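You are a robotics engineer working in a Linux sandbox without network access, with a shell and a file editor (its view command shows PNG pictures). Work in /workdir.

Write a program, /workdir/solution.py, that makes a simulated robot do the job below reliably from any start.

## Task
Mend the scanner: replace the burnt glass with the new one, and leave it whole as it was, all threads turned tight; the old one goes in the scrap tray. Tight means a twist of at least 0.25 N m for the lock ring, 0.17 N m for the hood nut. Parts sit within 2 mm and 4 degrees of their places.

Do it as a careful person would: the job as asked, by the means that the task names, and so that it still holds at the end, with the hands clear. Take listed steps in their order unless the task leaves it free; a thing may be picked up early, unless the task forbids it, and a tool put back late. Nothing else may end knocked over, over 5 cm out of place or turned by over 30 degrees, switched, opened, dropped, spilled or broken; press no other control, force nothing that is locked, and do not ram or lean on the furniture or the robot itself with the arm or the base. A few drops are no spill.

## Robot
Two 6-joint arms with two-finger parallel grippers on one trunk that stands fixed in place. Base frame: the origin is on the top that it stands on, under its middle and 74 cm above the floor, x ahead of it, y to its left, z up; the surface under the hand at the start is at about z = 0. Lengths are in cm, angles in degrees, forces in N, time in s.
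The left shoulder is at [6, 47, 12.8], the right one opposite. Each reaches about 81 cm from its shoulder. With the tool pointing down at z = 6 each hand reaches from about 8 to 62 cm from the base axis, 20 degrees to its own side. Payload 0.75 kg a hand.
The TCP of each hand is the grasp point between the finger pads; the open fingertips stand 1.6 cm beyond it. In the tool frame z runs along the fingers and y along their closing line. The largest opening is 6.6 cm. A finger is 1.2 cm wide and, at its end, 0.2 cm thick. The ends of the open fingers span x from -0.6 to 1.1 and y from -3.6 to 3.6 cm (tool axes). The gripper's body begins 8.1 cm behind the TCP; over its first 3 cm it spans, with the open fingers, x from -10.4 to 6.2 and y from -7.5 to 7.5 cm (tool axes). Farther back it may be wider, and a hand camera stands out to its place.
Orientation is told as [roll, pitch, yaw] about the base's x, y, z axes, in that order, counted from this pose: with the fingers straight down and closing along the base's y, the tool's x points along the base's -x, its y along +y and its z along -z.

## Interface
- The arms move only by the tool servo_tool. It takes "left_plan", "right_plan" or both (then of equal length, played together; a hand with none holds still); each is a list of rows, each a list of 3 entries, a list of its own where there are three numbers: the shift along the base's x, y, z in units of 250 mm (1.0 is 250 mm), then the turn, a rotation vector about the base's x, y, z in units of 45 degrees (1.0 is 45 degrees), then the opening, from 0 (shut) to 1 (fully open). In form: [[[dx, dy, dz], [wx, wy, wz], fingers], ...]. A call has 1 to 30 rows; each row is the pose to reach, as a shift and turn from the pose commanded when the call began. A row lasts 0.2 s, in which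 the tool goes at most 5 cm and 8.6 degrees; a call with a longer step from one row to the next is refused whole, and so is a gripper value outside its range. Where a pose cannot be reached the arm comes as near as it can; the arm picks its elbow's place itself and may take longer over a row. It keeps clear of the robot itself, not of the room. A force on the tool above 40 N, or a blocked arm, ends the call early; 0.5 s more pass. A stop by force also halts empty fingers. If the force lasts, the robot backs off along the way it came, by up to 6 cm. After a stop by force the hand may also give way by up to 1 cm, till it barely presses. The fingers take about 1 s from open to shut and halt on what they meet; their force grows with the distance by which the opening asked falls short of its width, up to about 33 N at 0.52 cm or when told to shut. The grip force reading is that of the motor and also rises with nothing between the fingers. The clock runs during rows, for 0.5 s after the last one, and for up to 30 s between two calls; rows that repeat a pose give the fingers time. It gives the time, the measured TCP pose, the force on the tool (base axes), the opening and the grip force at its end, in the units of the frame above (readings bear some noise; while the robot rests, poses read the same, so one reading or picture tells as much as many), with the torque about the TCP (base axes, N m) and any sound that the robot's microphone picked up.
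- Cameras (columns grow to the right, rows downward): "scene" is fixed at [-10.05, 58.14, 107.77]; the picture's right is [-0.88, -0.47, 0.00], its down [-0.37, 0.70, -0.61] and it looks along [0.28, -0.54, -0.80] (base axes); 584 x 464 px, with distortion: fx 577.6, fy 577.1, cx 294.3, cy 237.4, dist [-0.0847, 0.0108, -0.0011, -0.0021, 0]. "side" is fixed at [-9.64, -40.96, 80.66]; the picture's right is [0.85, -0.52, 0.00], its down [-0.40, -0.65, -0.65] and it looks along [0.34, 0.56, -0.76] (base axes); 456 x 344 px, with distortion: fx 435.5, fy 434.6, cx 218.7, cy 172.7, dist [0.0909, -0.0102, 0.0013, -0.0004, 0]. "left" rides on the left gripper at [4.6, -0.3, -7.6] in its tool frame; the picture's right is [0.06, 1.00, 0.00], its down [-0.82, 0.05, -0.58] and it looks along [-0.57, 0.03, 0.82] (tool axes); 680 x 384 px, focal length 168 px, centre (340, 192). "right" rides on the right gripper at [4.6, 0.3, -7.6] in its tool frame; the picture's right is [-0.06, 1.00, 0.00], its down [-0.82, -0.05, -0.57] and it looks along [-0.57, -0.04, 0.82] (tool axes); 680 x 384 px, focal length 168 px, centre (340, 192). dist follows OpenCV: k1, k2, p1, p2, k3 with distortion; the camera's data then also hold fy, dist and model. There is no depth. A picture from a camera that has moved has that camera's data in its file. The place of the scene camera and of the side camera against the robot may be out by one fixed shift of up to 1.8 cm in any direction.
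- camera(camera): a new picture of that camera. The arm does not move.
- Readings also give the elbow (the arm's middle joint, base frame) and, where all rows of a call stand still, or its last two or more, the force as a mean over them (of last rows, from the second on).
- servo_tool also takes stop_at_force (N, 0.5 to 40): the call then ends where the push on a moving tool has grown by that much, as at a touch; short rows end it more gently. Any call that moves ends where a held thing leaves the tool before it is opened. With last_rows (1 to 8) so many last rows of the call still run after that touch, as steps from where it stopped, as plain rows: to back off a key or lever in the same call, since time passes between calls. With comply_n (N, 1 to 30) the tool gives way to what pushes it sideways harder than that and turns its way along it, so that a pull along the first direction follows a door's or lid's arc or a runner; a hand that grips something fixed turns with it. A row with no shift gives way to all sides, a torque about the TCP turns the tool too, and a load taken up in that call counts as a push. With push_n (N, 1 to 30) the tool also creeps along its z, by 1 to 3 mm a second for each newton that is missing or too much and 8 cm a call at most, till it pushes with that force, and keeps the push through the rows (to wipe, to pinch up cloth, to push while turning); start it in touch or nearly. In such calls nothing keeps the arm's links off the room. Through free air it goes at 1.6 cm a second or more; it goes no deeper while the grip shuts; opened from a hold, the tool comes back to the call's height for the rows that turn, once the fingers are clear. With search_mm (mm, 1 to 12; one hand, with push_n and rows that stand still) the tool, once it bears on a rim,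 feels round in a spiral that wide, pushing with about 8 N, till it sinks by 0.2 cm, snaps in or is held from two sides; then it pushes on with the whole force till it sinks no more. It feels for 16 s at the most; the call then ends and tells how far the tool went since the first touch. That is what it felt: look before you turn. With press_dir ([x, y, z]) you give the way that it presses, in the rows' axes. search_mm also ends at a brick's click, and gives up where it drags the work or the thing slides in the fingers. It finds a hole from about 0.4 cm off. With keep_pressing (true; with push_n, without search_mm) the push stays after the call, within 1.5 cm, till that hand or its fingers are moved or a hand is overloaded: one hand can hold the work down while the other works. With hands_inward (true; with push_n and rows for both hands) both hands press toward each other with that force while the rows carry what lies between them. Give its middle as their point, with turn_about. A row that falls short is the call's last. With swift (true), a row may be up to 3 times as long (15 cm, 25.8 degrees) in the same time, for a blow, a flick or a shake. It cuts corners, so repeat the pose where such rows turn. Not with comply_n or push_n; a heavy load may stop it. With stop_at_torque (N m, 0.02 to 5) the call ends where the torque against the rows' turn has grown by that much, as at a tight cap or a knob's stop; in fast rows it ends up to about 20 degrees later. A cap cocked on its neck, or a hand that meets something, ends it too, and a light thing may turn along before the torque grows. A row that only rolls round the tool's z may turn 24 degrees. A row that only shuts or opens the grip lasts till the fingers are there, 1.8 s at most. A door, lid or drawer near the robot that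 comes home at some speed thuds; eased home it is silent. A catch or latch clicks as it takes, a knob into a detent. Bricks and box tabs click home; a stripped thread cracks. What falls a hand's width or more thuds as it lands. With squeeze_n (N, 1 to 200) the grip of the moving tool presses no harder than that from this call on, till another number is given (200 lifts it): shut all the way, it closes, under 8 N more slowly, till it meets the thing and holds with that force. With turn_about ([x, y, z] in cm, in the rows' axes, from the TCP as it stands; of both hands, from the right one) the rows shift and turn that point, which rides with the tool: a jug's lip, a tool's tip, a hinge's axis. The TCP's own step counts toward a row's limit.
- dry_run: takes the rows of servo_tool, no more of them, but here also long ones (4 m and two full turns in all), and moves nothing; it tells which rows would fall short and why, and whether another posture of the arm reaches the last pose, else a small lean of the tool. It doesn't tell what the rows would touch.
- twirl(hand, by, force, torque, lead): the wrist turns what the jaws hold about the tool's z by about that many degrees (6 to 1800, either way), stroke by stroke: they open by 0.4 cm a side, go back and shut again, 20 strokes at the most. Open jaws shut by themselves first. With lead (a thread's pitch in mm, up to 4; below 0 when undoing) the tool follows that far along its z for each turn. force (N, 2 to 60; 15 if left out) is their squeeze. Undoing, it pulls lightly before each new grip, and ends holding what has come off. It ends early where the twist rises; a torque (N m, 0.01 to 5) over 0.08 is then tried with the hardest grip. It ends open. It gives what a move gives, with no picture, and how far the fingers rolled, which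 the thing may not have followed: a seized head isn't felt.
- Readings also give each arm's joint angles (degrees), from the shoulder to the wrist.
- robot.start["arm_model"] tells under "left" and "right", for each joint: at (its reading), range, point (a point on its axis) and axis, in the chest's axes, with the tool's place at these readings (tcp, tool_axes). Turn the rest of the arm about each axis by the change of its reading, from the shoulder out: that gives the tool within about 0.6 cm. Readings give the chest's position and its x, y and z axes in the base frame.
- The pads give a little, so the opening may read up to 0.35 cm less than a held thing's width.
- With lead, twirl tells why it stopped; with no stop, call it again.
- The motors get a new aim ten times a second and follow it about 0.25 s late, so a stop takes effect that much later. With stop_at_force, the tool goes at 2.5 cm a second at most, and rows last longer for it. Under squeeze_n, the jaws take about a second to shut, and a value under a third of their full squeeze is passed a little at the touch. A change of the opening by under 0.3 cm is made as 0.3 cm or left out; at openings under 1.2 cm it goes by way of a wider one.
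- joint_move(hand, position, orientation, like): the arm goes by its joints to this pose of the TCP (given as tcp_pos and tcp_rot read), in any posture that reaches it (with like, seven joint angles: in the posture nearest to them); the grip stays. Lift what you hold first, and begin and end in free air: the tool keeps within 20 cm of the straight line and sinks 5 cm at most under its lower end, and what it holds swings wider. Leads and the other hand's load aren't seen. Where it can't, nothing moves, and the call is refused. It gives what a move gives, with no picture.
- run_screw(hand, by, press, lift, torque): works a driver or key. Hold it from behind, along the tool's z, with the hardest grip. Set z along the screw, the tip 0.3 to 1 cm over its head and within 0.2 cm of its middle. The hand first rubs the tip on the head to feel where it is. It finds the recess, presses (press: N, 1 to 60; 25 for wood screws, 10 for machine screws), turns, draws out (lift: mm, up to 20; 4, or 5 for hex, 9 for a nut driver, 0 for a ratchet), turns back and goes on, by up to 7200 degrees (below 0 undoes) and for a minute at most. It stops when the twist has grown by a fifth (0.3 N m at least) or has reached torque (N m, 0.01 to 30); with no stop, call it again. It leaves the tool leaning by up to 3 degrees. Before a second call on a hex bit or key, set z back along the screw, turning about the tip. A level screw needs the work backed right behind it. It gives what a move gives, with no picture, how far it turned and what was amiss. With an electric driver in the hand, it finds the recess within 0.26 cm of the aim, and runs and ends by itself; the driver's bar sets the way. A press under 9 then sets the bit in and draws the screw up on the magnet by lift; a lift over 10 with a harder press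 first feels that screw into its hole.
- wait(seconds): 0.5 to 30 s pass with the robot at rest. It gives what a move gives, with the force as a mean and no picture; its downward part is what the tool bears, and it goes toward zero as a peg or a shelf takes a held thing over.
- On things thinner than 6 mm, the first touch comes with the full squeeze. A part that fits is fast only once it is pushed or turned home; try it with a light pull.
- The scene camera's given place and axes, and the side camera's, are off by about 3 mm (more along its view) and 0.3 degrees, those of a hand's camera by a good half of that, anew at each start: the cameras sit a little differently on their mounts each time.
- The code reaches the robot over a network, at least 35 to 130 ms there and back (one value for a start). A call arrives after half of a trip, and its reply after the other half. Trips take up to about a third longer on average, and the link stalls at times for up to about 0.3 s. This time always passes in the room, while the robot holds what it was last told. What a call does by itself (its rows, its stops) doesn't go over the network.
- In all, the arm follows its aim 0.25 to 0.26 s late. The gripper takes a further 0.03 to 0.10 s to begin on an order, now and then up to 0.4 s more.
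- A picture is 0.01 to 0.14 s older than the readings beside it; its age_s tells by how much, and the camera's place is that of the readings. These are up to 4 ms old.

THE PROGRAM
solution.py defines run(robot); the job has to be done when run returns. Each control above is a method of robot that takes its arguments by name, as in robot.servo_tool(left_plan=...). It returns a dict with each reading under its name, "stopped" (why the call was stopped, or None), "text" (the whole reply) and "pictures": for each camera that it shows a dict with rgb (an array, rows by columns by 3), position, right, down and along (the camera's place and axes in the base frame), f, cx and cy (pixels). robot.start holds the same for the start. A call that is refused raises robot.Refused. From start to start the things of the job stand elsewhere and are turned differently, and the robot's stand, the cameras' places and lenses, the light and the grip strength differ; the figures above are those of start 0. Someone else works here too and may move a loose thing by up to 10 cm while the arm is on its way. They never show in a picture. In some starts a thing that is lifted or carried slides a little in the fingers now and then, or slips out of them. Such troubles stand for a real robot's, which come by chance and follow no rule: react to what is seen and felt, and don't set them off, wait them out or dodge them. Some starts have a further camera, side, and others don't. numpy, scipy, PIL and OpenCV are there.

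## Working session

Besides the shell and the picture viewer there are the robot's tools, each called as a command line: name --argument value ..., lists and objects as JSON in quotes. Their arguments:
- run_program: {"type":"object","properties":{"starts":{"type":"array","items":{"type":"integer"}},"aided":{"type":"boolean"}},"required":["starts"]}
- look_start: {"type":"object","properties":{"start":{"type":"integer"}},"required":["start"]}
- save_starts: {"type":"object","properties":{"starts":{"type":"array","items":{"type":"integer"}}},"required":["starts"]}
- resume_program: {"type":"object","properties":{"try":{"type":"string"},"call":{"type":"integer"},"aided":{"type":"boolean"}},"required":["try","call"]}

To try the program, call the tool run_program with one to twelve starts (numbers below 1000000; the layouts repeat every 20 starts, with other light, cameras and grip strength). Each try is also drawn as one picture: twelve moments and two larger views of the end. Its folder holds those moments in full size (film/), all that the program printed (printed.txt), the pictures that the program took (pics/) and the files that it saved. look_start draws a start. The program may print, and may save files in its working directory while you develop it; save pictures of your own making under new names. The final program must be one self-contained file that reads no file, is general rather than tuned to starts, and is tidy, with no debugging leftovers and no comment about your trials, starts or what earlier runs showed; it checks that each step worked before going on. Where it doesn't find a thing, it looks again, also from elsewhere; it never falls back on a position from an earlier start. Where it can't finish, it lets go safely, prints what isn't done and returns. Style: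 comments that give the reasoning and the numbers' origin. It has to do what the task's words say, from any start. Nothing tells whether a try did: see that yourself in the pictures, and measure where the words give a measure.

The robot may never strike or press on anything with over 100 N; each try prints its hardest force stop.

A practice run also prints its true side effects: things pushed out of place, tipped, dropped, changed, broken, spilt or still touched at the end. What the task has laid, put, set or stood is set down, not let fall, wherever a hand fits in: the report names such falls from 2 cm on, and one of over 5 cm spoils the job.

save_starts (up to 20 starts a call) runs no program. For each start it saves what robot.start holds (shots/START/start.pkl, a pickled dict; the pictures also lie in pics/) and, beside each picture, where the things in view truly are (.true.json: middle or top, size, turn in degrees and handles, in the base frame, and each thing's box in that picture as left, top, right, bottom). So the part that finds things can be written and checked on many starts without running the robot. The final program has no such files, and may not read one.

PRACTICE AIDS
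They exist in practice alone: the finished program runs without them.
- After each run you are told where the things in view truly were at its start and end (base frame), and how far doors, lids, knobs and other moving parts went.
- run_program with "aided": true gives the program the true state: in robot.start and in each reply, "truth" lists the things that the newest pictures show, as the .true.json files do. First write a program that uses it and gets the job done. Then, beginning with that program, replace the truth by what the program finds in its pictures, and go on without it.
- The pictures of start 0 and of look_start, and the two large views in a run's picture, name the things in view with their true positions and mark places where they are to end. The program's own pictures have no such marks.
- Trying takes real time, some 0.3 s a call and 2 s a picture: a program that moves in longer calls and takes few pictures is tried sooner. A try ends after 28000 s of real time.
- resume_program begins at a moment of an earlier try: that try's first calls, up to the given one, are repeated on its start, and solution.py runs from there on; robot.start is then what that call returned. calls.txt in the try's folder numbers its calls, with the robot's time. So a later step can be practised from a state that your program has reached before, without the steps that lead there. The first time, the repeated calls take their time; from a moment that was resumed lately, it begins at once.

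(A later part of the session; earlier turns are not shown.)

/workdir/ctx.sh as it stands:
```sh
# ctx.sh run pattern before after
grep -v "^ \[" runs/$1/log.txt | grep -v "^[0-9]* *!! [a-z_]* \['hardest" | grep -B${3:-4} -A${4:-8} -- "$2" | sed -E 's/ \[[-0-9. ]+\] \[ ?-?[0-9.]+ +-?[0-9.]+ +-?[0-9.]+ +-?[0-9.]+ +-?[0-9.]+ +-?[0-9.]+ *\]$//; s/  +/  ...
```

```bash
cd /workdir; ./ctx.sh 027_start61 "left the tool" 25 45 260 | head -110
```

```text
109 grip 0.0 r [ 19.17 -12.25 10.05] [ 0. -0.1 -90.7] F [1.3 0.5 0.2] T -0.02 w 2.26
110 turn 320 False roll 160.22 tw -0.09 r [ 19.11 -12.22 10.12] [ 0.2 -0.1 -131.4] F [-0.9 -2.9 3.8] T -0.09 w 2.21
111 pull False r [ 19.1 -12.22 10.13] [ 0.3 -0.1 -131.1] F [ -0.1 2.3 -17.5] T 0.08 w 2.21
112 grip 3.8 r [ 19.15 -12.34 10.14] [ 0.6 -0.2 -131.1] F [ 0.2 -1.4 -0.4] T 0.03 w 3.82
119 grip 0.0 r [ 19.14 -12.29 10.16] [ 0.3 -0.6 -91.3] F [-0.2 -0.5 0. ] T -0.02 w 2.23
120 turn 320 False roll 159.68 tw -0.04 r [ 19.03 -12.26 10.25] [ 0.5 -0.2 -131.7] F [-0.1 -2.9 2.9] T -0.04 w 2.23
121 pull False r [ 19.03 -12.26 10.26] [ 0.6 -0.2 -131.8] F [ 1.6 2.5 -15.2] T 0.07 w 2.23
122 grip 3.8 r [ 19. -12.3 10.26] [ 0.6 -0.4 -131.9] F [-0.9 -0.1 -0.4] T -0.02 w 3.84
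125 grip 0.0 r [ 19.17 -12.25 10.26] [ 0.5 -0.5 -91. ] F [-0.2 -1.1 -0.4] T -0.02 w 2.23
126 turn 320 False roll 159.21 tw -0.07 r [ 19.07 -12.24 10.34] [ 0.8 -0.1 -132. ] F [-0.9 -0.6 2.9] T -0.07 w 2.23
127 pull False r [ 19.06 -12.24 10.34] [ 0.8 -0.1 -132.2] F [ 1.8 3.7 -14. ] T 0.11 w 2.23
128 grip 3.8 r [ 19.02 -12.29 10.34] [ 0.8 -0.3 -132.2] F [-0.1 0.7 -0.5] T -0.03 w 3.84
132 grip 0.0 r [ 19.15 -12.29 10.35] [ 0.2 -0.5 -90.3] F [-1. 1.4 0. ] T 0.0 w 2.21
133 turn 320 False roll 160.26 tw -0.08 r [ 19.07 -12.25 10.44] [ 0.3 -0.3 -131.3] F [-1.6 -0.3 2.8] T -0.08 w 2.21
134 pull False r [ 19.07 -12.25 10.45] [ 0.3 -0.3 -131.2] F [ 1. 4.2 -13.5] T 0.08 w 2.21
135 grip 3.8 r [ 19.13 -12.3 10.43] [ 0.6 -0.2 -131.3] F [ 0.5 0.3 -0.4] T 0.01 w 3.82
138 grip 0.0 r [ 19.16 -12.34 10.43] [ 0.5 -0.7 -90.9] F [-1.3 -1.1 0.6] T 0.05 w 2.26
139 turn 320 False roll 159.73 tw -0.08 r [ 19.03 -12.3 10.48] [ 0.7 -0.2 -131.5] F [-2.2 -2.6 4.5] T -0.08 w 2.26
140 pull False r [ 19.02 -12.29 10.49] [ 0.7 -0.2 -131.4] F [ 1. 3.1 -12.5] T 0.06 w 2.26
141 grip 3.8 r [ 19.05 -12.33 10.48] [ 0.8 -0.2 -131.6] F [ 0.3 0.2 -0.2] T -0.05 w 3.74
146 grip 0.0 r [ 19.18 -12.28 10.49] [ -0.6 -0.1 -90.2] F [-0.5 -0.9 0.6] T -0.01 w 2.26
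147 turn 320 False roll 161.38 tw -0.06 r [ 19.11 -12.24 10.57] [ -0.4 -0.5 -130.9] F [-0.1 1.5 1.8] T -0.06 w 2.26
148 pull True r [ 19.06 -12.28 10.77] [ -0.4 -0.8 -130.6] F [ 1.8 0.3 -2.6] T 0.05 w 2.26
150 see 2 tip [0.14 0. 3.34] hold [-1.04 -0. ] mid [ 18.84 -12.35 10.66] rel [-0.27 -7.13 10.66] TRUE [ 19.3 -12.1 10.7] tilt 1 yaw -15.0
150 park r t=271.9 real=212
151 !! servo_tool ['heard: thud, thud', 'stopped in row 30 (right hand): the held thing left the tool']
151 PRINT Setback: stopped in row 30 (right hand): the held thing left the tool
153 TRUTH [('new glass', [18.7, 15.1, 0.8], 0), ('seal ring', [19.5, -5.0, 8.8], 0), ('air hood', [19.5, -5.0, 9.4], 0), ('lock ring', [19.5, -5.0, 8.3], 0), ('hood nut', [26.5, 11.4, 1.4], 0), ('hood nut', [-3.3, -33.1, 1.0], 71), ('burnt glass', [19.5, -5.0,
153 recover l t=279.1 real=221
153 recover r t=279.1 real=221
155 grip 1.5 r [ 19.66 -21.29 16.34] [-0.6 -1.3 99.7] F [0.6 0.4 0.9] T 0.04 w 1.49
158 travel r [ 17.6 -25.15 18.22] [-0.1 -0.2 62. ] F [1.5 1.4 0.9] T 0.04 w 6.58
159 see 0 r [ 17.6 -25.15 18.22] [-0.1 -0.2 62. ] F [1.5 1.4 0.9] T 0.04 w 6.58
159 spot hood nut 0.0 [ 19.75 -14.5 6.7 ] 0 TRUE [26.5 11.4 1.4] tilt 0 yaw 125.0
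161 travel r [ 34.03 -42.05 30.51] [ 0.3 0.6 10.7] F [-1.6 -0.7 -2.5] T 0.0 w 6.58
162 spot hood nut 1.57 [ -4. -33.75 0. ] 0 TRUE [ -3.3 -33.1 1. ] tilt 71 yaw -90.0
163 !! dry_run right hand would fall short: row 20 (row 20: the arm would meet the robot's body; short by 2.1 cm and 0.0 degrees; no clear posture reaches the last pose from here)
165 !! dry_run right hand would fall short: row 20 (row 20: the arm would meet the robot's body; short by 2.1 cm and 0.0 degrees; no clear posture reaches the last pose from here)
166 !! dry_run right hand would fall short: row 19 (row 19: the arm would meet the robot's body; short by 1.5 cm and 0.0 degrees; no clear posture reaches the last pose from here; it does with the tool turned by [-26.0, -16.0, 0.0] degrees about the base axes)
168 !! dry_run right hand would fall short: row 20 (row 20: the arm would meet the robot's body; short by 2.1 cm and 0.0 degrees; no clear posture reaches the last pose from here)
169 examine r hood nut t=290.9 real=230
170 !! dry_run right hand would fall short: row 20 (row 20: the arm would meet the robot's body; short by 2.1 cm and 0.0 degrees; no clear posture reaches the last pose from here)
172 !! dry_run right hand would fall short: row 20 (row 20: the arm would meet the robot's body; short by 2.1 cm and 0.0 degrees; no clear posture reaches the last pose from here)
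173 !! dry_run right hand would fall short: row 19 (row 19: the arm would meet the robot's body; short by 1.5 cm and 0.0 degrees; no clear posture reaches the last pose from here; it does with the tool turned by [-26.0, -16.0, 0.0] degrees about the base axes)
175 !! dry_run right hand would fall short: row 20 (row 20: the arm would meet the robot's body; short by 2.1 cm and 0.0 degrees; no clear posture reaches the last pose from here)
179 travel r [ -9.73 -33.92 8.01] [ 0.2 0.1 -0.4] F [-0.1 0.3 1.8] T 0.02 w 6.58
180 see 0 r [ -9.73 -33.92 8.01] [ 0.2 0.1 -0.4] F [-0.1 0.3 1.8] T 0.02 w 6.58
183 travel r [ 1.13 -30.61 8. ] [ -0.5 0.2 -150.3] F [-0.9 2.2 1.2] T -0.07 w 6.58
184 see 0 r [ 1.13 -30.61 8. ] [ -0.5 0.2 -150.3] F [-0.9 2.2 1.2] T -0.07 w 6.58
186 travel r [ -3.99 -27.86 7.3 ] [ -0. -0.3 -90. ] F [ 1.9 -1.2 0.4] T -0.06 w 6.58
187 see 0 r [ -3.99 -27.86 7.3 ] [ -0. -0.3 -90. ] F [ 1.9 -1.2 0.4] T -0.06 w 6.58
187 identify 0.8 1.9
187 examined [ -3.55 -33.29 1.02] [-0.86 -0.45 0.23] 76.5 -152.6 TRUE [ -3.3 -33.1 1. ] tilt 71 yaw -90.0
187 ===== 3 take off the hood t=317.2 real=248
187 pick r hood t=317.2 real=248
191 travel r [19.61 -4.92 14.98] [-0.5 0.8 44. ] F [-1.6 -1.6 -0.8] T 0.03 w 5.98
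192 see 4 r [19.97 -4.98 14.96] [-0.4 0.8 44.5] F [-1.6 -1.6 -0.8] T 0.03 w 5.98
192 shift_in [1 0] 0.81
195 grip 0.0 r [19.61 -5.02 12.94] [ 0.4 -0.1 44.5] F [-0.1 1.4 2.5] T 0.03 w 4.03
197 see 3 tip [ 0.21 -0.09 6.75] hold [0.57 0.73] mid [19.34 -5.34 13.53] rel [-0.09 -0.04 13.53] TRUE [19.4 -5.1 13.5] tilt 1 yaw -90.0
197 park r t=341.8 real=263
200 travel r [ 8.27 -11.69 9.3 ] [ 0.5 0.6 44.5] F [0. 0.3 0.1] T -0.01 w 4.03
202 travel r [ 7.39 -18.79 9.25] [ 0.1 0.2 74.7] F [ 0.9 2.3 -0.6] T -0.03 w 4.03
203 see 0 tip [ 0.21 -0.08 6.76] hold [0.67 0.66] mid [ 7.36 -19.04 5.69] rel [-11.95 -13.86 5.69] TRUE [ 7.5 -18.9 5.8] tilt 0 yaw -60.0
203 set_down r [ 7.5 -19. 0. ] 75.0 t=348.9 real=272
208 lower True [ 7.56 -18.92 -0.03] rel [-11.76 -13.73 -0.03] [ 0.1 -0.5 10. ]
209 grip 6.0 r [ 7.56 -18.67 6.73] [ 0. 0.7 75.4] F [ 0.1 1. -1.2] T -0.02 w 6.0
211 see 0 r [ 7.48 -18.68 9.29] [ 0.1 0.4 75.2] F [ 0.4 -0.7 -0.8] T 0.03 w 6.0
211 behold [ 7.53 -18.85 -0.13] 0.2 30.3 rel [-11.78 -13.66 -0.13] TRUE [ 7.7 -18.8 3.2] tilt 0 yaw -59.0
211 ===== 4 take off the lock ring t=357.4 real=280
211 pick r lock ring t=357.4 real=280
213 travel r [19.58 -5.29 12.44] [-0.5 0.4 44.7] F [0. 0.3 1.8] T 0.02 w 6.6
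```

```bash
cd /workdir; grep -n "neither hand" runs/027_start61/log.txt | head -2; ./ctx.sh 027_start61 "===== 12" 0 60 300 | head -70; ls runs/027_start61/ck*; ls runs/027_start61/p*scene.png
```

```text
327:488  PRINT Setback: neither hand can get at the hood nut
360:528  PRINT Setback: neither hand can get at the hood nut
runs/027_start61/ck0000_0.pkl
runs/027_start61/ck0009_1.pkl
runs/027_start61/ck0085_2.pkl
runs/027_start61/ck0187_3.pkl
runs/027_start61/ck0211_4.pkl
runs/027_start61/ck0259_5.pkl
runs/027_start61/ck0281_6.pkl
runs/027_start61/ck0303_7.pkl
runs/027_start61/ck0341_8.pkl
runs/027_start61/ck0370_9.pkl
runs/027_start61/ck0432_10.pkl
runs/027_start61/ck0474_11.pkl
runs/027_start61/p0153_scene.png
runs/027_start61/p0490_scene.png
runs/027_start61/p0530_scene.png
runs/027_start61/p0573_scene.png
runs/027_start61/p0616_scene.png
runs/027_start61/p0659_scene.png
runs/027_start61/p0702_scene.png
runs/027_start61/p0745_scene.png
runs/027_start61/p0788_scene.png
```

```bash
cd /workdir; ./ctx.sh 027_start3 "does not go onto" 60 3 200 | cut -c1-190 | head -80; ./ctx.sh 027_start67 "not sit right" 22 30 220
```

```text
435 ===== 10 put on the hood t=703.4 real=594
435 pick l hood t=703.4 real=594
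436 travel l [33.46 30.54 11.76] [ 0.8 -0.7 -29.6] F [ 0.8 -0.8 1.5] T 0.01 w 5.96
437 see 0 l [33.46 30.54 11.76] [ 0.8 -0.7 -29.6] F [ 0.8 -0.8 1.5] T 0.01 w 5.96
437 behold [33.1 30.63 -0.01] 0.1 15.0 rel [ 7.93 20.61 -0.01] TRUE [32.5 30.6 3.2] tilt 0 yaw -74.0
439 see 0 l [33.32 30.47 8.8 ] [ 0.2 0.1 -29.7] F [0.2 0. 1. ] T 0.01 w 5.96
439 behold [33.1 30.62 -0.03] 0.2 15.0 rel [ 7.93 20.59 -0.03] TRUE [32.5 30.6 3.2] tilt 0 yaw -74.0
441 grip 0.0 l [33.42 30.3 6.91] [ -0.1 -0.3 -29.7] F [ 2. -2. 0.5] T 0.0 w 4.0
443 see 0 tip [0.47 0.01 6.89] hold [ 0.3 -0.06] mid [32.78 30.55 5.34] rel [ 7.6 20.52 5.34] TRUE [32.2 30.5 5.3] tilt 0 yaw -75.0
443 insert l t=715.0 real=602
444 travel l [25.55 9.64 17.29] [ -0.4 0.7 -45.4] F [ 1.3 -0.2 0.7] T -0.03 w 4.0
445 see 4 tip [0.48 0.01 6.92] hold [ 0.15 -0.08] mid [25.11 10.02 13.55] rel [ 0.12 -0.08 13.55] TRUE [24.6 10. 13.5] tilt 1 yaw -90.0
448 lower False [24.99 10.04 10.05] rel [ 0. -0.06 10.05] [ 0. 0.4 -1.2]
449 see 4 tip [0.48 0.01 6.91] hold [ 0.15 -0.09] mid [25. 10.04 13.27] rel [ 0.01 -0.05 13.27] TRUE [24.5 10. 13.3] tilt 1 yaw -90.0
458 lower False [25. 10.07 7.85] rel [ 0.01 -0.02 7.85] [ 0.1 -0.5 0.2]
459 see 4 tip [0.48 0.01 6.9 ] hold [ 0.18 -0.08] mid [25.02 10.1 11.07] rel [ 0.03 0. 11.07] TRUE [24.6 10.1 11.1] tilt 0 yaw -90.0
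466 lower True [25.01 10.03 6.24] rel [ 0.02 -0.07 6.24] [-1. 1.2 11.2]
467 see 3 tip [0.48 0.02 6.89] hold [ 0.2 -0.09] mid [25. 10.06 9.45] rel [ 0.01 -0.04 9.45] TRUE [24.5 10. 9.4] tilt 0 yaw -90.0
468 grip 6.0 l [25.25 9.84 13.13] [ 0. 0.1 -45. ] F [-0.1 0.6 -1.2] T -0.02 w 6.0
470 see 4 l [25.26 9.98 15.49] [ 0.1 0.1 -45. ] F [ 0.4 0. -2.6] T -0.03 w 6.0
470 behold [25.01 10.06 6.26] 0.3 -0.4 rel [ 0.03 -0.04 6.26] TRUE [24.5 10. 9.4] tilt 0 yaw -90.0
470 ===== 11 put on the hood nut t=744.5 real=629
472 pick l hood nut t=744.5 real=629
474 travel l [11.8 15.51 8.37] [ 0.1 -0.5 -75.6] F [-0.1 -1.1 2.1] T -0.01 w 3.8
475 see 0 l [11.8 15.51 8.37] [ 0.1 -0.5 -75.6] F [-0.1 -1.1 2.1] T -0.01 w 3.8
475 behold [11.96 15.36 0.06] 0.0 85.6 rel [-13.07 5.14 0.06] TRUE [11.5 15.3 1.4] tilt 0 yaw 70.0
477 see 0 l [12.03 15.35 5.37] [ 0.1 0.2 -74.4] F [ 0.5 -0.9 1.3] T -0.06 w 3.8
477 behold [11.96 15.37 0.07] 0.0 85.5 rel [-13.07 5.16 0.07] TRUE [11.5 15.3 1.4] tilt 0 yaw 70.0
484 grip 0.0 l [11.98 15.3 3.3 ] [ -0. -0.3 -75.2] F [ 0.3 -0.6 -0.2] T -0.06 w 2.24
486 see 0 tip [0.09 0. 3.22] hold [-0.15 -0. ] mid [12.02 15.34 3.83] rel [-13.01 5.13 3.83] TRUE [11.6 15.3 3.8] tilt 0 yaw 69.0
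486 insert l t=761.9 real=640
489 travel l [13.71 9.66 5.26] [ 0.5 0.6 44.7] F [-1.2 2.7 -0.7] T -0.04 w 2.24
491 travel l [25.16 2.97 11.76] [-0. 0.2 44.1] F [ 0.5 -1.5 1.8] T 0.01 w 2.24
492 see 3 tip [0.16 0. 3.37] hold [-0.29 -0. ] mid [25.11 2.91 9.78] rel [ 0.15 -7.17 9.78] TRUE [24.7 2.9 9.5] tilt 1 yaw -169.0
497 lower False [24.91 3.15 7.84] rel [-0.05 -6.93 7.84] [ 0.4 -0.6 0.9]
498 see 3 tip [ 0.14 -0. 3.37] hold [-0.02 0.01] mid [24.95 3.18 9.23] rel [-0.02 -6.9 9.23] TRUE [24.5 3.1 9. ] tilt 1 yaw -169.0
500 lower True [24.88 3.04 7.4 ] rel [-0.09 -7.03 7.4 ] [-0.3 -1. 8.6]
501 see 3 tip [ 0.13 -0. 3.39] hold [0.22 0.01] mid [24.91 3.05 8.8 ] rel [-0.07 -7.02 8.8 ] TRUE [24.5 3. 8.6] tilt 0 yaw -169.0
505 lower False [24.91 3.25 7.92] rel [-0.07 -6.82 7.92] [-0.4 1.9 -0.4]
506 see 3 tip [ 0.13 -0.01 3.39] hold [0.24 0. ] mid [24.92 3.22 9.32] rel [-0.07 -6.84 9.32] TRUE [24.5 3.2 9.1] tilt 0 yaw -169.0
511 lower True [24.96 3.04 7.43] rel [-0.03 -7.02 7.43] [0. 1.3 8.8]
512 see 3 tip [ 0.15 -0. 3.38] hold [0.13 0.01] mid [24.93 3.03 8.82] rel [-0.07 -7.03 8.82] TRUE [24.5 3. 8.6] tilt 0 yaw -169.0
515 lower False [25.12 2.95 8.07] rel [ 0.12 -7.11 8.07] [-0.2 1. 0.8]
516 see 3 tip [ 0.16 -0.01 3.39] hold [-0.31 -0.03] mid [25.11 2.93 9.47] rel [ 0.1 -7.11 9.47] TRUE [24.7 2.9 9.3] tilt 1 yaw -169.0
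519 lower True [25.16 2.96 7.71] rel [ 0.14 -7.09 7.71] [ 0.7 -1.4 9.5]
520 see 3 tip [ 0.16 -0.01 3.39] hold [-0.23 0. ] mid [25.15 2.98 9.11] rel [ 0.12 -7.06 9.11] TRUE [24.7 3. 8.9] tilt 1 yaw -169.0
524 lower True [25.05 3.1 8.21] rel [ 0.02 -6.95 8.21] [0. 0. 0.7]
525 see 3 tip [ 0.16 -0.01 3.38] hold [-0.11 0. ] mid [25.07 3.08 9.62] rel [ 0.03 -6.95 9.62] TRUE [24.6 3.1 9.4] tilt 0 yaw -169.0
533 lower False [25.03 2.95 7.73] rel [-0.01 -7.09 7.73] [ 1. -0.7 0.8]
534 see 3 tip [ 0.15 -0. 3.38] hold [0.02 0.01] mid [25.03 2.94 9.13] rel [-0.02 -7.09 9.13] TRUE [24.6 2.9 8.9] tilt 1 yaw -169.0
537 lower True [24.94 2.96 7.44] rel [-0.11 -7.07 7.44] [-1.7 2.5 12.6]
538 see 3 tip [ 0.14 -0. 3.4 ] hold [0.21 0.01] mid [24.98 3. 8.81] rel [-0.07 -7.03 8.81] TRUE [24.5 3. 8.6] tilt 0 yaw -169.0
545 lower True [24.99 3.02 7.4 ] rel [-0.07 -7. 7.4 ] [0.8 0.4 7.3]
546 see 3 tip [ 0.15 -0. 3.4 ] hold [ 0. -0.] mid [24.98 3.01 8.8 ] rel [-0.08 -7.02 8.8 ] TRUE [24.5 3. 8.6] tilt 0 yaw -169.0
551 lower True [25.13 2.89 7.73] rel [ 0.07 -7.13 7.73] [ 0.7 -2.7 9.1]
552 see 3 tip [ 0.15 -0. 3.41] hold [ 0.1 -0. ] mid [25.1 2.88 9.13] rel [ 0.04 -7.14 9.13] TRUE [24.6 2.9 8.9] tilt 1 yaw -169.0
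558 lower False [25.09 3.29 8.03] rel [ 0.02 -6.73 8.03] [-0.7 1.9 -0.2]
559 see 3 tip [ 0.15 -0. 3.39] hold [0.02 0. ] mid [25.1 3.27 9.45] rel [ 0.02 -6.74 9.45] TRUE [24.6 3.3 9.2] tilt 1 yaw -169.0
563 lower True [25.17 3.09 7.74] rel [ 0.09 -6.92 7.74] [ 0. -0.1 10.6]
564 see 3 tip [ 0.16 -0. 3.39] hold [0.07 0.01] mid [25.16 3.07 9.15] rel [ 0.07 -6.93 9.15] TRUE [24.7 3.1 8.9] tilt 0 yaw -168.0
565 PRINT Setback: the hood nut does not go onto its seat
567 TRUTH [('new glass', [24.5, 10.0, 8.0], 0), ('air hood', [24.5, 10.0, 9.4], 0), ('lock ring', [24.5, 10.0, 8.3], 0), ('hood nut', [24.9, 26.0, 1.4], 0), ('hood nut', [24.5, 3.2, 9.7], 0)
567 recover l t=841.2 real=719
568 park l t=844.6 real=720
430 travel l [16.58 18.11 12.02] [ -0.1 -1.6 -75.5] F [ 0.2 -0.2 0.9] T 0.01 w 5.98
431 see 0 l [16.58 18.11 12.02] [ -0.1 -1.6 -75.5] F [ 0.2 -0.2 0.9] T 0.01 w 5.98
431 behold [16.58 18.33 -0.06] 0.5 -30.1 rel [-12.7 13.08 -0.06] TRUE [16.8 18.2 3.2] tilt 0 yaw -121.0
433 see 0 l [16.65 17.96 8.7 ] [ 0. -0. -75.2] F [-0.3 -0.6 2. ] T 0.0 w 5.98
433 behold [16.54 18.33 -0.02] 0.6 -30.1 rel [-12.73 13.07 -0.02] TRUE [16.8 18.2 3.2] tilt 0 yaw -121.0
435 grip 0.0 l [16.51 18.22 6.82] [ 0. 0.8 -75.7] F [ 0.6 -1.2 0.3] T -0.02 w 4.0
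437 see 0 tip [0.01 0.01 6.79] hold [ 1.39 -0.06] mid [16.42 18.36 5.56] rel [-12.86 13.11 5.56] TRUE [16.6 18.2 5.6] tilt 0 yaw -120.0
437 insert l t=741.1 real=647
438 travel l [18.22 11.89 8.73] [ 0.6 2. -44.9] F [-1.9 2.7 -1.6] T -0.04 w 4.0
439 travel l [29.59 5.11 17.67] [ -0.5 0.9 -45.4] F [ 1.4 -2.8 1. ] T 0.01 w 4.0
440 see 3 tip [0.02 0.01 6.79] hold [ 1.23 -0.04] mid [29.47 5.19 14.08] rel [ 0.02 -0.17 14.08] TRUE [29.5 4.9 14.1] tilt 1 yaw -90.0
444 lower False [29.47 5.39 9.99] rel [0.03 0.03 9.99] [ 2.4 -2.9 -0.1]
445 see 3 tip [0.02 0. 6.75] hold [1.38 0.02] mid [29.47 5.39 13.22] rel [ 0.02 0.03 13.22] TRUE [29.5 5.1 13.2] tilt 1 yaw -90.0
450 lower False [29.44 5.36 7.72] rel [-0.01 0. 7.72] [-0.3 -2.9 1. ]
451 see 4 tip [0.02 0.01 6.77] hold [ 1.31 -0.01] mid [29.48 5.34 10.88] rel [ 0.03 -0.02 10.88] TRUE [29.5 5.1 10.9] tilt 1 yaw -90.0
455 lower True [29.52 5.31 7.25] rel [ 0.06 -0.05 7.25] [-0.5 -1.2 1.2]
456 see 4 tip [0.02 0.01 6.78] hold [ 1.28 -0.04] mid [29.54 5.32 10.46] rel [ 0.09 -0.04 10.46] TRUE [29.6 5. 10.5] tilt 1 yaw -90.0
464 lower False [29.5 5.24 6.17] rel [ 0.05 -0.11 6.17] [ 1.3 -0.5 7.4]
465 see 3 tip [-0.03 0. 6.79] hold [1.86 0.02] mid [29.52 5.21 9.37] rel [ 0.07 -0.14 9.37] TRUE [29.6 4.9 9.4] tilt 0 yaw -90.0
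466 grip 6.0 l [29.67 5.04 12.97] [ 0.1 1.2 -45. ] F [-0.3 -0.4 -0.4] T 0.01 w 6.0
468 see 4 l [29.65 5.09 14.81] [ 0.4 1.8 -45.1] F [ 0.2 0.7 -1.7] T 0.01 w 6.0
468 behold [29.51 5.21 6.22] 0.4 0.5 rel [ 0.08 -0.16 6.22] TRUE [29.6 4.9 9.4] tilt 0 yaw -90.0
468 PRINT Setback: the hood does not sit right
470 TRUTH [('new glass', [29.5, 5.0, 8.0], 0), ('seal ring', [29.5, 5.1, 8.8], 0), ('air hood', [29.6, 4.9, 9.4], 0), ('lock ring', [29.5, 5.0, 8.3], 0), ('hood nut', [29.9, 21.7, 1.4], 0), ('hood nut', [17.8, -8.7, 1.4]
470 recover l t=773.6 real=681
471 recover r t=776.7 real=682
471 examine l hood t=776.7 real=682
472 travel l [32.56 10.32 14.99] [ -0. -1. -120.2] F [ 0.6 -1.2 1.2] T 0.03 w 6.6
473 see 3 l [32.54 10.32 14.98] [ 0. -1.1 -120.1] F [ 0.6 -1.2 1.2] T 0.03 w 6.6
474 travel l [26.6 10.37 14.67] [ 0.7 -0.1 -59.6] F [ 1.8 -3.6 0.5] T -0.05 w 6.6
475 see 4 l [26.62 10.36 14.68] [ 0.8 -0.1 -59.6] F [ 1.8 -3.6 0.5] T -0.05 w 6.6
476 travel l [23.33 5.29 14.39] [ 1. -0.3 0.1] F [-1.3 4.2 -0.8] T -0.03 w 6.6
477 see 0 l [23.33 5.29 14.39] [ 1. -0.3 0.1] F [-1.3 4.2 -0.8] T -0.03 w 6.6
477 identify 0.78 7.4
477 examined [29.45 5.17 9.4 ] [-0. 0. 1.] 0.0 0.1 TRUE [29.6 4.9 9.4] tilt 0 yaw -90.0
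477 pick l hood t=790.4 real=698
478 travel l [29.68 4.77 15.63] [ -0.6 -0.4 -46. ] F [ 1.4 -1.9 1.8] T 0.02 w 6.0
479 see 4 l [29.68 4.77 15.64] [ -0.6 -0.3 -46. ] F [ 1.4 -1.9 1.8] T 0.02 w 6.0
479 behold [29.55 5.17 6.21] 0.4 0.6 rel [ 0.09 -0.17 6.21] TRUE [29.6 4.9 9.4] tilt 0 yaw -90.0
480 settle off [0.11 0.04 0.19]
481 see 4 l [29.87 4.98 15.22] [ 0.2 -0.1 -44.5] F [1.3 0.6 0.7] T -0.02 w 6.0
481 behold [29.55 5.17 6.22] 0.4 0.6 rel [ 0.08 -0.17 6.22] TRUE [29.6 4.9 9.4] tilt 0 yaw -90.0
485 grip 0.0 l [29.74 4.96 12.98] [ -0.1 -0.3 -45. ] F [-0.7 1.6 0.1] T 0.04 w 4.01
487 see 3 tip [0.35 0.02 6.79] hold [ 0.11 -0.14] mid [29.5 5.25 13.27] rel [ 0.03 -0.08 13.27] TRUE [29.6 5. 13.3] tilt 1 yaw -90.0
487 insert l t=811.7 real=711
488 travel l [29.6 5.11 17.21] [ 0.2 0.5 -45.1] F [-1.2 0.1 -2.3] T 0.02 w 4.01
489 see 3 tip [0.35 0.02 6.78] hold [ 0.14 -0.12] mid [29.36 5.4 13.65] rel [-0.1 0.06 13.65] TRUE [29.4 5.1 13.6] tilt 1 yaw -90.0
489 settle off [-0.1 0.09 -0.35]
493 lower False [29.49 5.27 10.11] rel [ 0.03 -0.06 10.11] [ 2.1 -4.5 -0.1]
494 see 3 tip [0.35 0.02 6.79] hold [ 0.13 -0.14] mid [29.47 5.29 13.28] rel [ 0.01 -0.05 13.28] TRUE [29.5 5. 13.2] tilt 1 yaw -90.0
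503 lower False [29.5 5.33 8.07] rel [ 0.04 -0.01 8.07] [-0.6 -0.1 0.7]
504 see 4 tip [0.35 0.02 6.8 ] hold [ 0.12 -0.17] mid [29.52 5.33 11.26] rel [ 0.06 -0.01 11.26] TRUE [29.6 5.1 11.3] tilt 1 yaw -90.0
512 lower True [29.49 5.24 6.19] rel [ 0.03 -0.09 6.19] [-1. -1.6 8.2]
```

```bash
cd /workdir; sed -n '/===== 11/,$p' runs/027_start61/log.txt | sed -E 's/  +/ /g' | cut -c1-260 | head -62
```

```text
474 ===== 11 put on the hood nut t=762.5 real=650
475 !! dry_run right hand would fall short: row 22 (row 22: the arm would meet the robot's body; short by 5.8 cm and 0.0 degrees; no clear posture reaches the last pose from here; it does with the tool turned by [-25.0, 10.0, -13.0] degrees about the base axes
476 !! dry_run right hand would fall short: row 16, 17 (row 16: the arm would meet the robot's body; short by 1.6 cm and 0.0 degrees; no clear posture reaches the last pose from here)
477 !! dry_run right hand would fall short: row 28 (row 28: the arm would meet the robot's body; short by 3.3 cm and 0.0 degrees; no clear posture reaches the last pose from here; it does with the tool turned by [-4.0, -14.0, 0.0] degrees about the base axes)
478 !! dry_run right hand would fall short: row 14 (row 14: the arm would meet the robot's body; short by 3.3 cm and 0.0 degrees; no clear posture reaches the last pose from here; it does with the tool turned by [-13.0, -7.0, 0.0] degrees about the base axes)
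479 !! dry_run right hand would fall short: row 20 (row 20: the arm would meet the robot's body; short by 1.1 cm and 0.0 degrees; no clear posture reaches the last pose from here; it does with the tool turned by [-13.0, -7.0, -4.0] degrees about the base axes)
480 !! dry_run right hand would fall short: row 14 (row 14: the arm would meet the robot's body; short by 2.1 cm and 0.0 degrees; no clear posture reaches the last pose from here; it does with the tool turned by [-13.0, -7.0, -4.0] degrees about the base axes)
481 !! dry_run right hand would fall short: row 20 (row 20: the arm would meet the robot's body; short by 3.8 cm and 0.0 degrees; no clear posture reaches the last pose from here; it does with the tool turned by [-4.0, -14.0, 2.0] degrees about the base axes)
482 !! dry_run right hand would fall short: row 14 (row 14: the arm would meet the robot's body; short by 4.1 cm and 0.0 degrees; no clear posture reaches the last pose from here; it does with the tool turned by [-13.0, 5.0, -5.0] degrees about the base axes)
483 !! dry_run right hand would fall short: row 21 (row 21: the arm would meet the robot's body; short by 4.7 cm and 0.0 degrees; no clear posture reaches the last pose from here; it does with the tool turned by [-23.0, -13.0, -15.0] degrees about the base axe
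484 !! dry_run right hand would fall short: row 26, 27 (row 26: the arm would meet the robot's body; short by 2.6 cm and 0.0 degrees; no clear posture reaches the last pose from here; it does with the tool turned by [-13.0, -7.0, 4.0] degrees about the base ax
485 !! dry_run right hand would fall short: row 15, 16 (row 15: the arm would meet the robot's body; short by 1.1 cm and 0.0 degrees; no clear posture reaches the last pose from here; it does with the tool turned by [-24.0, 11.0, -15.0] degrees about the base 
486 !! dry_run right hand would fall short: row 14 (row 14: the arm would meet the robot's body; short by 5.4 cm and 0.0 degrees; no clear posture reaches the last pose from here; it does with the tool turned by [-12.0, -6.0, 7.0] degrees about the base axes)
487 !! dry_run right hand would fall short: row 21 (row 21: the arm would meet the robot's body; short by 5.0 cm and 0.0 degrees; no clear posture reaches the last pose from here; it does with the tool turned by [-3.0, -14.0, 5.0] degrees about the base axes)
488 !! dry_run right hand would fall short: row 22 (row 22: the arm would meet the robot's body; short by 6.1 cm and 0.0 degrees; no clear posture reaches the last pose from here; it does with the tool turned by [-10.0, -5.0, 10.0] degrees about the base axes)
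488 PRINT Setback: neither hand can get at the hood nut
490 TRUTH [('new glass', [19.5, -5.1, 8.0], 0), ('seal ring', [19.6, -5.1, 8.8], 0), ('air hood', [19.5, -5.1, 9.4], 0), ('lock ring', [19.5, -5.0, 8.3], 0), ('hood nut', [26.5, 11.4, 1.4], 0), ('hood nut', [-3.3, -33.1, 1.0], 71), ('burnt glass', [37.1, -36.4
490 recover l t=762.5 real=657
490 recover r t=762.5 real=657
493 !! dry_run right hand would fall short: row 16 (row 16: the arm would meet the robot's body; short by 3.4 cm and 0.0 degrees; no clear posture reaches the last pose from here)
494 !! dry_run right hand would fall short: row 15 (row 15: the arm would meet the robot's body; short by 1.9 cm and 0.0 degrees; no clear posture reaches the last pose from here; it does with the tool turned by [-26.0, -16.0, 0.0] degrees about the base axes)
496 !! dry_run right hand would fall short: row 16 (row 16: the arm would meet the robot's body; short by 3.4 cm and 0.0 degrees; no clear posture reaches the last pose from here)
497 examine r hood nut t=767.2 real=659
499 !! dry_run right hand would fall short: row 16 (row 16: the arm would meet the robot's body; short by 3.4 cm and 0.0 degrees; no clear posture reaches the last pose from here)
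500 !! dry_run right hand would fall short: row 15 (row 15: the arm would meet the robot's body; short by 1.9 cm and 0.0 degrees; no clear posture reaches the last pose from here; it does with the tool turned by [-26.0, -16.0, 0.0] degrees about the base axes)
502 !! dry_run right hand would fall short: row 16 (row 16: the arm would meet the robot's body; short by 3.4 cm and 0.0 degrees; no clear posture reaches the last pose from here)
506 travel r [-10.06 -33.4 7.54] [ 0.6 0.7 -0.5] F [0.6 0.9 0.5] T 0.05 w 6.6
507 see 0 r [-10.06 -33.4 7.54] [ 0.6 0.7 -0.5] F [0.6 0.9 0.5] T 0.05 w 6.6 [19.32 -5.2 -0.51] [-0.49 0.1 -0.34 0.34 1.75 0.5 ]
510 travel r [ 1.56 -30.44 7.31] [ -0.7 0.3 -149.2] F [-1.9 0.3 0.8] T 0.01 w 6.6
511 see 0 r [ 1.56 -30.44 7.31] [ -0.7 0.3 -149.2] F [-1.9 0.3 0.8] T 0.01 w 6.6 [19.32 -5.2 -0.51] [-0.49 0.1 -0.34 0.34 1.75 0.5 ]
513 travel r [ -3.84 -27.66 6.65] [ 0.3 -0.9 -90.6] F [ 1.2 -2.2 -1.1] T -0.02 w 6.6
514 see 0 r [ -3.84 -27.66 6.65] [ 0.3 -0.9 -90.6] F [ 1.2 -2.2 -1.1] T -0.02 w 6.6 [19.32 -5.2 -0.51] [-0.49 0.1 -0.34 0.34 1.75 0.5 ]
514 identify 0.77 2.3
514 examined [ -3.63 -33.12 1.04] [-0.86 -0.46 0.2 ] 78.4 -151.7 TRUE [ -3.3 -33.1 1. ] tilt 71 yaw -90.0
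515 !! dry_run right hand would fall short: row 20, 21 (row 20: the arm would meet the robot's body; short by 0.7 cm and 0.0 degrees; no clear posture reaches the last pose from here; it does with the tool turned by [-25.0, 10.0, -13.0] degrees about the base 
516 !! dry_run right hand would fall short: row 22 (row 22: the arm would meet the robot's body; short by 6.9 cm and 0.0 degrees; no clear posture reaches the last pose from here)
517 !! dry_run right hand would fall short: row 16 (row 16: the arm would meet the robot's body; short by 3.2 cm and 0.0 degrees; no clear posture reaches the last pose from here; it does with the tool turned by [-4.0, -14.0, 0.0] degrees about the base axes)
518 !! dry_run right hand would fall short: row 25 (row 25: the arm would meet the robot's body; short by 3.8 cm and 0.0 degrees; no clear posture reaches the last pose from here; it does with the tool turned by [-13.0, -8.0, 0.0] degrees about the base axes)
519 !! dry_run right hand would fall short: row 18 (row 18: the arm would meet the robot's body; short by 2.2 cm and 0.0 degrees; no clear posture reaches the last pose from here; it does with the tool turned by [-13.0, -7.0, -4.0] degrees about the base axes)
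520 !! dry_run right hand would fall short: row 26 (row 26: the arm would meet the robot's body; short by 3.0 cm and 0.0 degrees; no clear posture reaches the last pose from here; it does with the tool turned by [-13.0, -7.0, -4.0] degrees about the base axes)
521 !! dry_run right hand would fall short: row 18 (row 18: the arm would meet the robot's body; short by 4.5 cm and 0.0 degrees; no clear posture reaches the last pose from here; it does with the tool turned by [-4.0, -14.0, 2.0] degrees about the base axes)
522 !! dry_run right hand would fall short: row 27 (row 27: the arm would meet the robot's body; short by 4.4 cm and 0.0 degrees; no clear posture reaches the last pose from here; it does with the tool turned by [-13.0, 4.0, -5.0] degrees about the base axes)
523 !! dry_run right hand would fall short: row 20 (row 20: the arm would meet the robot's body; short by 4.7 cm and 0.0 degrees; no clear posture reaches the last pose from here; it does with the tool turned by [-23.0, -13.0, -15.0] degrees about the base axe
524 !! dry_run right hand would fall short: row 26 (row 26: the arm would meet the robot's body; short by 4.6 cm and 0.0 degrees; no clear posture reaches the last pose from here; it does with the tool turned by [-13.0, -7.0, 4.0] degrees about the base axes)
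525 !! dry_run right hand would fall short: row 27 (row 27: the arm would meet the robot's body; short by 5.5 cm and 0.0 degrees; no clear posture reaches the last pose from here; it does with the tool turned by [-11.0, -7.0, 7.0] degrees about the base axes)
526 !! dry_run right hand would fall short: row 28 (row 28: the arm would meet the robot's body; short by 6.1 cm and 0.0 degrees; no clear posture reaches the last pose from here; it does with the tool turned by [-24.0, 11.0, -15.0] degrees about the base axes
527 !! dry_run right hand would fall short: row 19 (row 19: the arm would meet the robot's body; short by 5.1 cm and 0.0 degrees; no clear posture reaches the last pose from here; it does with the tool turned by [-3.0, -14.0, 5.0] degrees about the base axes)
528 !! dry_run right hand would fall short: row 20, 21 (row 20: the arm would meet the robot's body; short by 1.0 cm and 0.0 degrees; no clear posture reaches the last pose from here; it does with the tool turned by [-9.0, -5.0, 10.0] degrees about the base ax
528 PRINT Setback: neither hand can get at the hood nut
530 TRUTH [('new glass', [19.5, -5.1, 8.0], 0), ('seal ring', [19.6, -5.1, 8.8], 0), ('air hood', [19.5, -5.1, 9.4], 0), ('lock ring', [19.5, -5.0, 8.3], 0), ('hood nut', [26.5, 11.4, 1.4], 0), ('hood nut', [-3.3, -33.1, 1.0], 71), ('burnt glass', [37.1, -36.4
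530 recover l t=793.7 real=686
530 recover r t=793.7 real=686
532 !! dry_run right hand would fall short: row 22 (row 22: the arm would meet the robot's body; short by 3.3 cm and 0.0 degrees; no clear posture reaches the last pose from here)
534 !! dry_run right hand would fall short: row 22 (row 22: the arm would meet the robot's body; short by 3.3 cm and 0.0 degrees; no clear posture reaches the last pose from here)
535 !! dry_run right hand would fall short: row 23 (row 23: the arm would meet the robot's body; short by 2.0 cm and 0.0 degrees; no clear posture reaches the last pose from here; it does with the tool turned by [-26.0, -16.0, 0.0] degrees about the base axes)
537 !! dry_run right hand would fall short: row 22 (row 22: the arm would meet the robot's body; short by 3.3 cm and 0.0 degrees; no clear posture reaches the last pose from here)
538 examine r hood nut t=801.2 real=688
539 !! dry_run right hand would fall short: row 22 (row 22: the arm would meet the robot's body; short by 3.3 cm and 0.0 degrees; no clear posture reaches the last pose from here)
541 !! dry_run right hand would fall short: row 22 (row 22: the arm would meet the robot's body; short by 3.3 cm and 0.0 degrees; no clear posture reaches the last pose from here)
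542 !! dry_run right hand would fall short: row 23 (row 23: the arm would meet the robot's body; short by 2.0 cm and 0.0 degrees; no clear posture reaches the last pose from here; it does with the tool turned by [-26.0, -16.0, 0.0] degrees about the base axes)
544 !! dry_run right hand would fall short: row 22 (row 22: the arm would meet the robot's body; short by 3.3 cm and 0.0 degrees; no clear posture reaches the last pose from here)
549 travel r [ -9.91 -33.44 6.96] [-0.5 -0.3 -0.3] F [-0.6 0. -0.2] T 0.0 w 6.6
```

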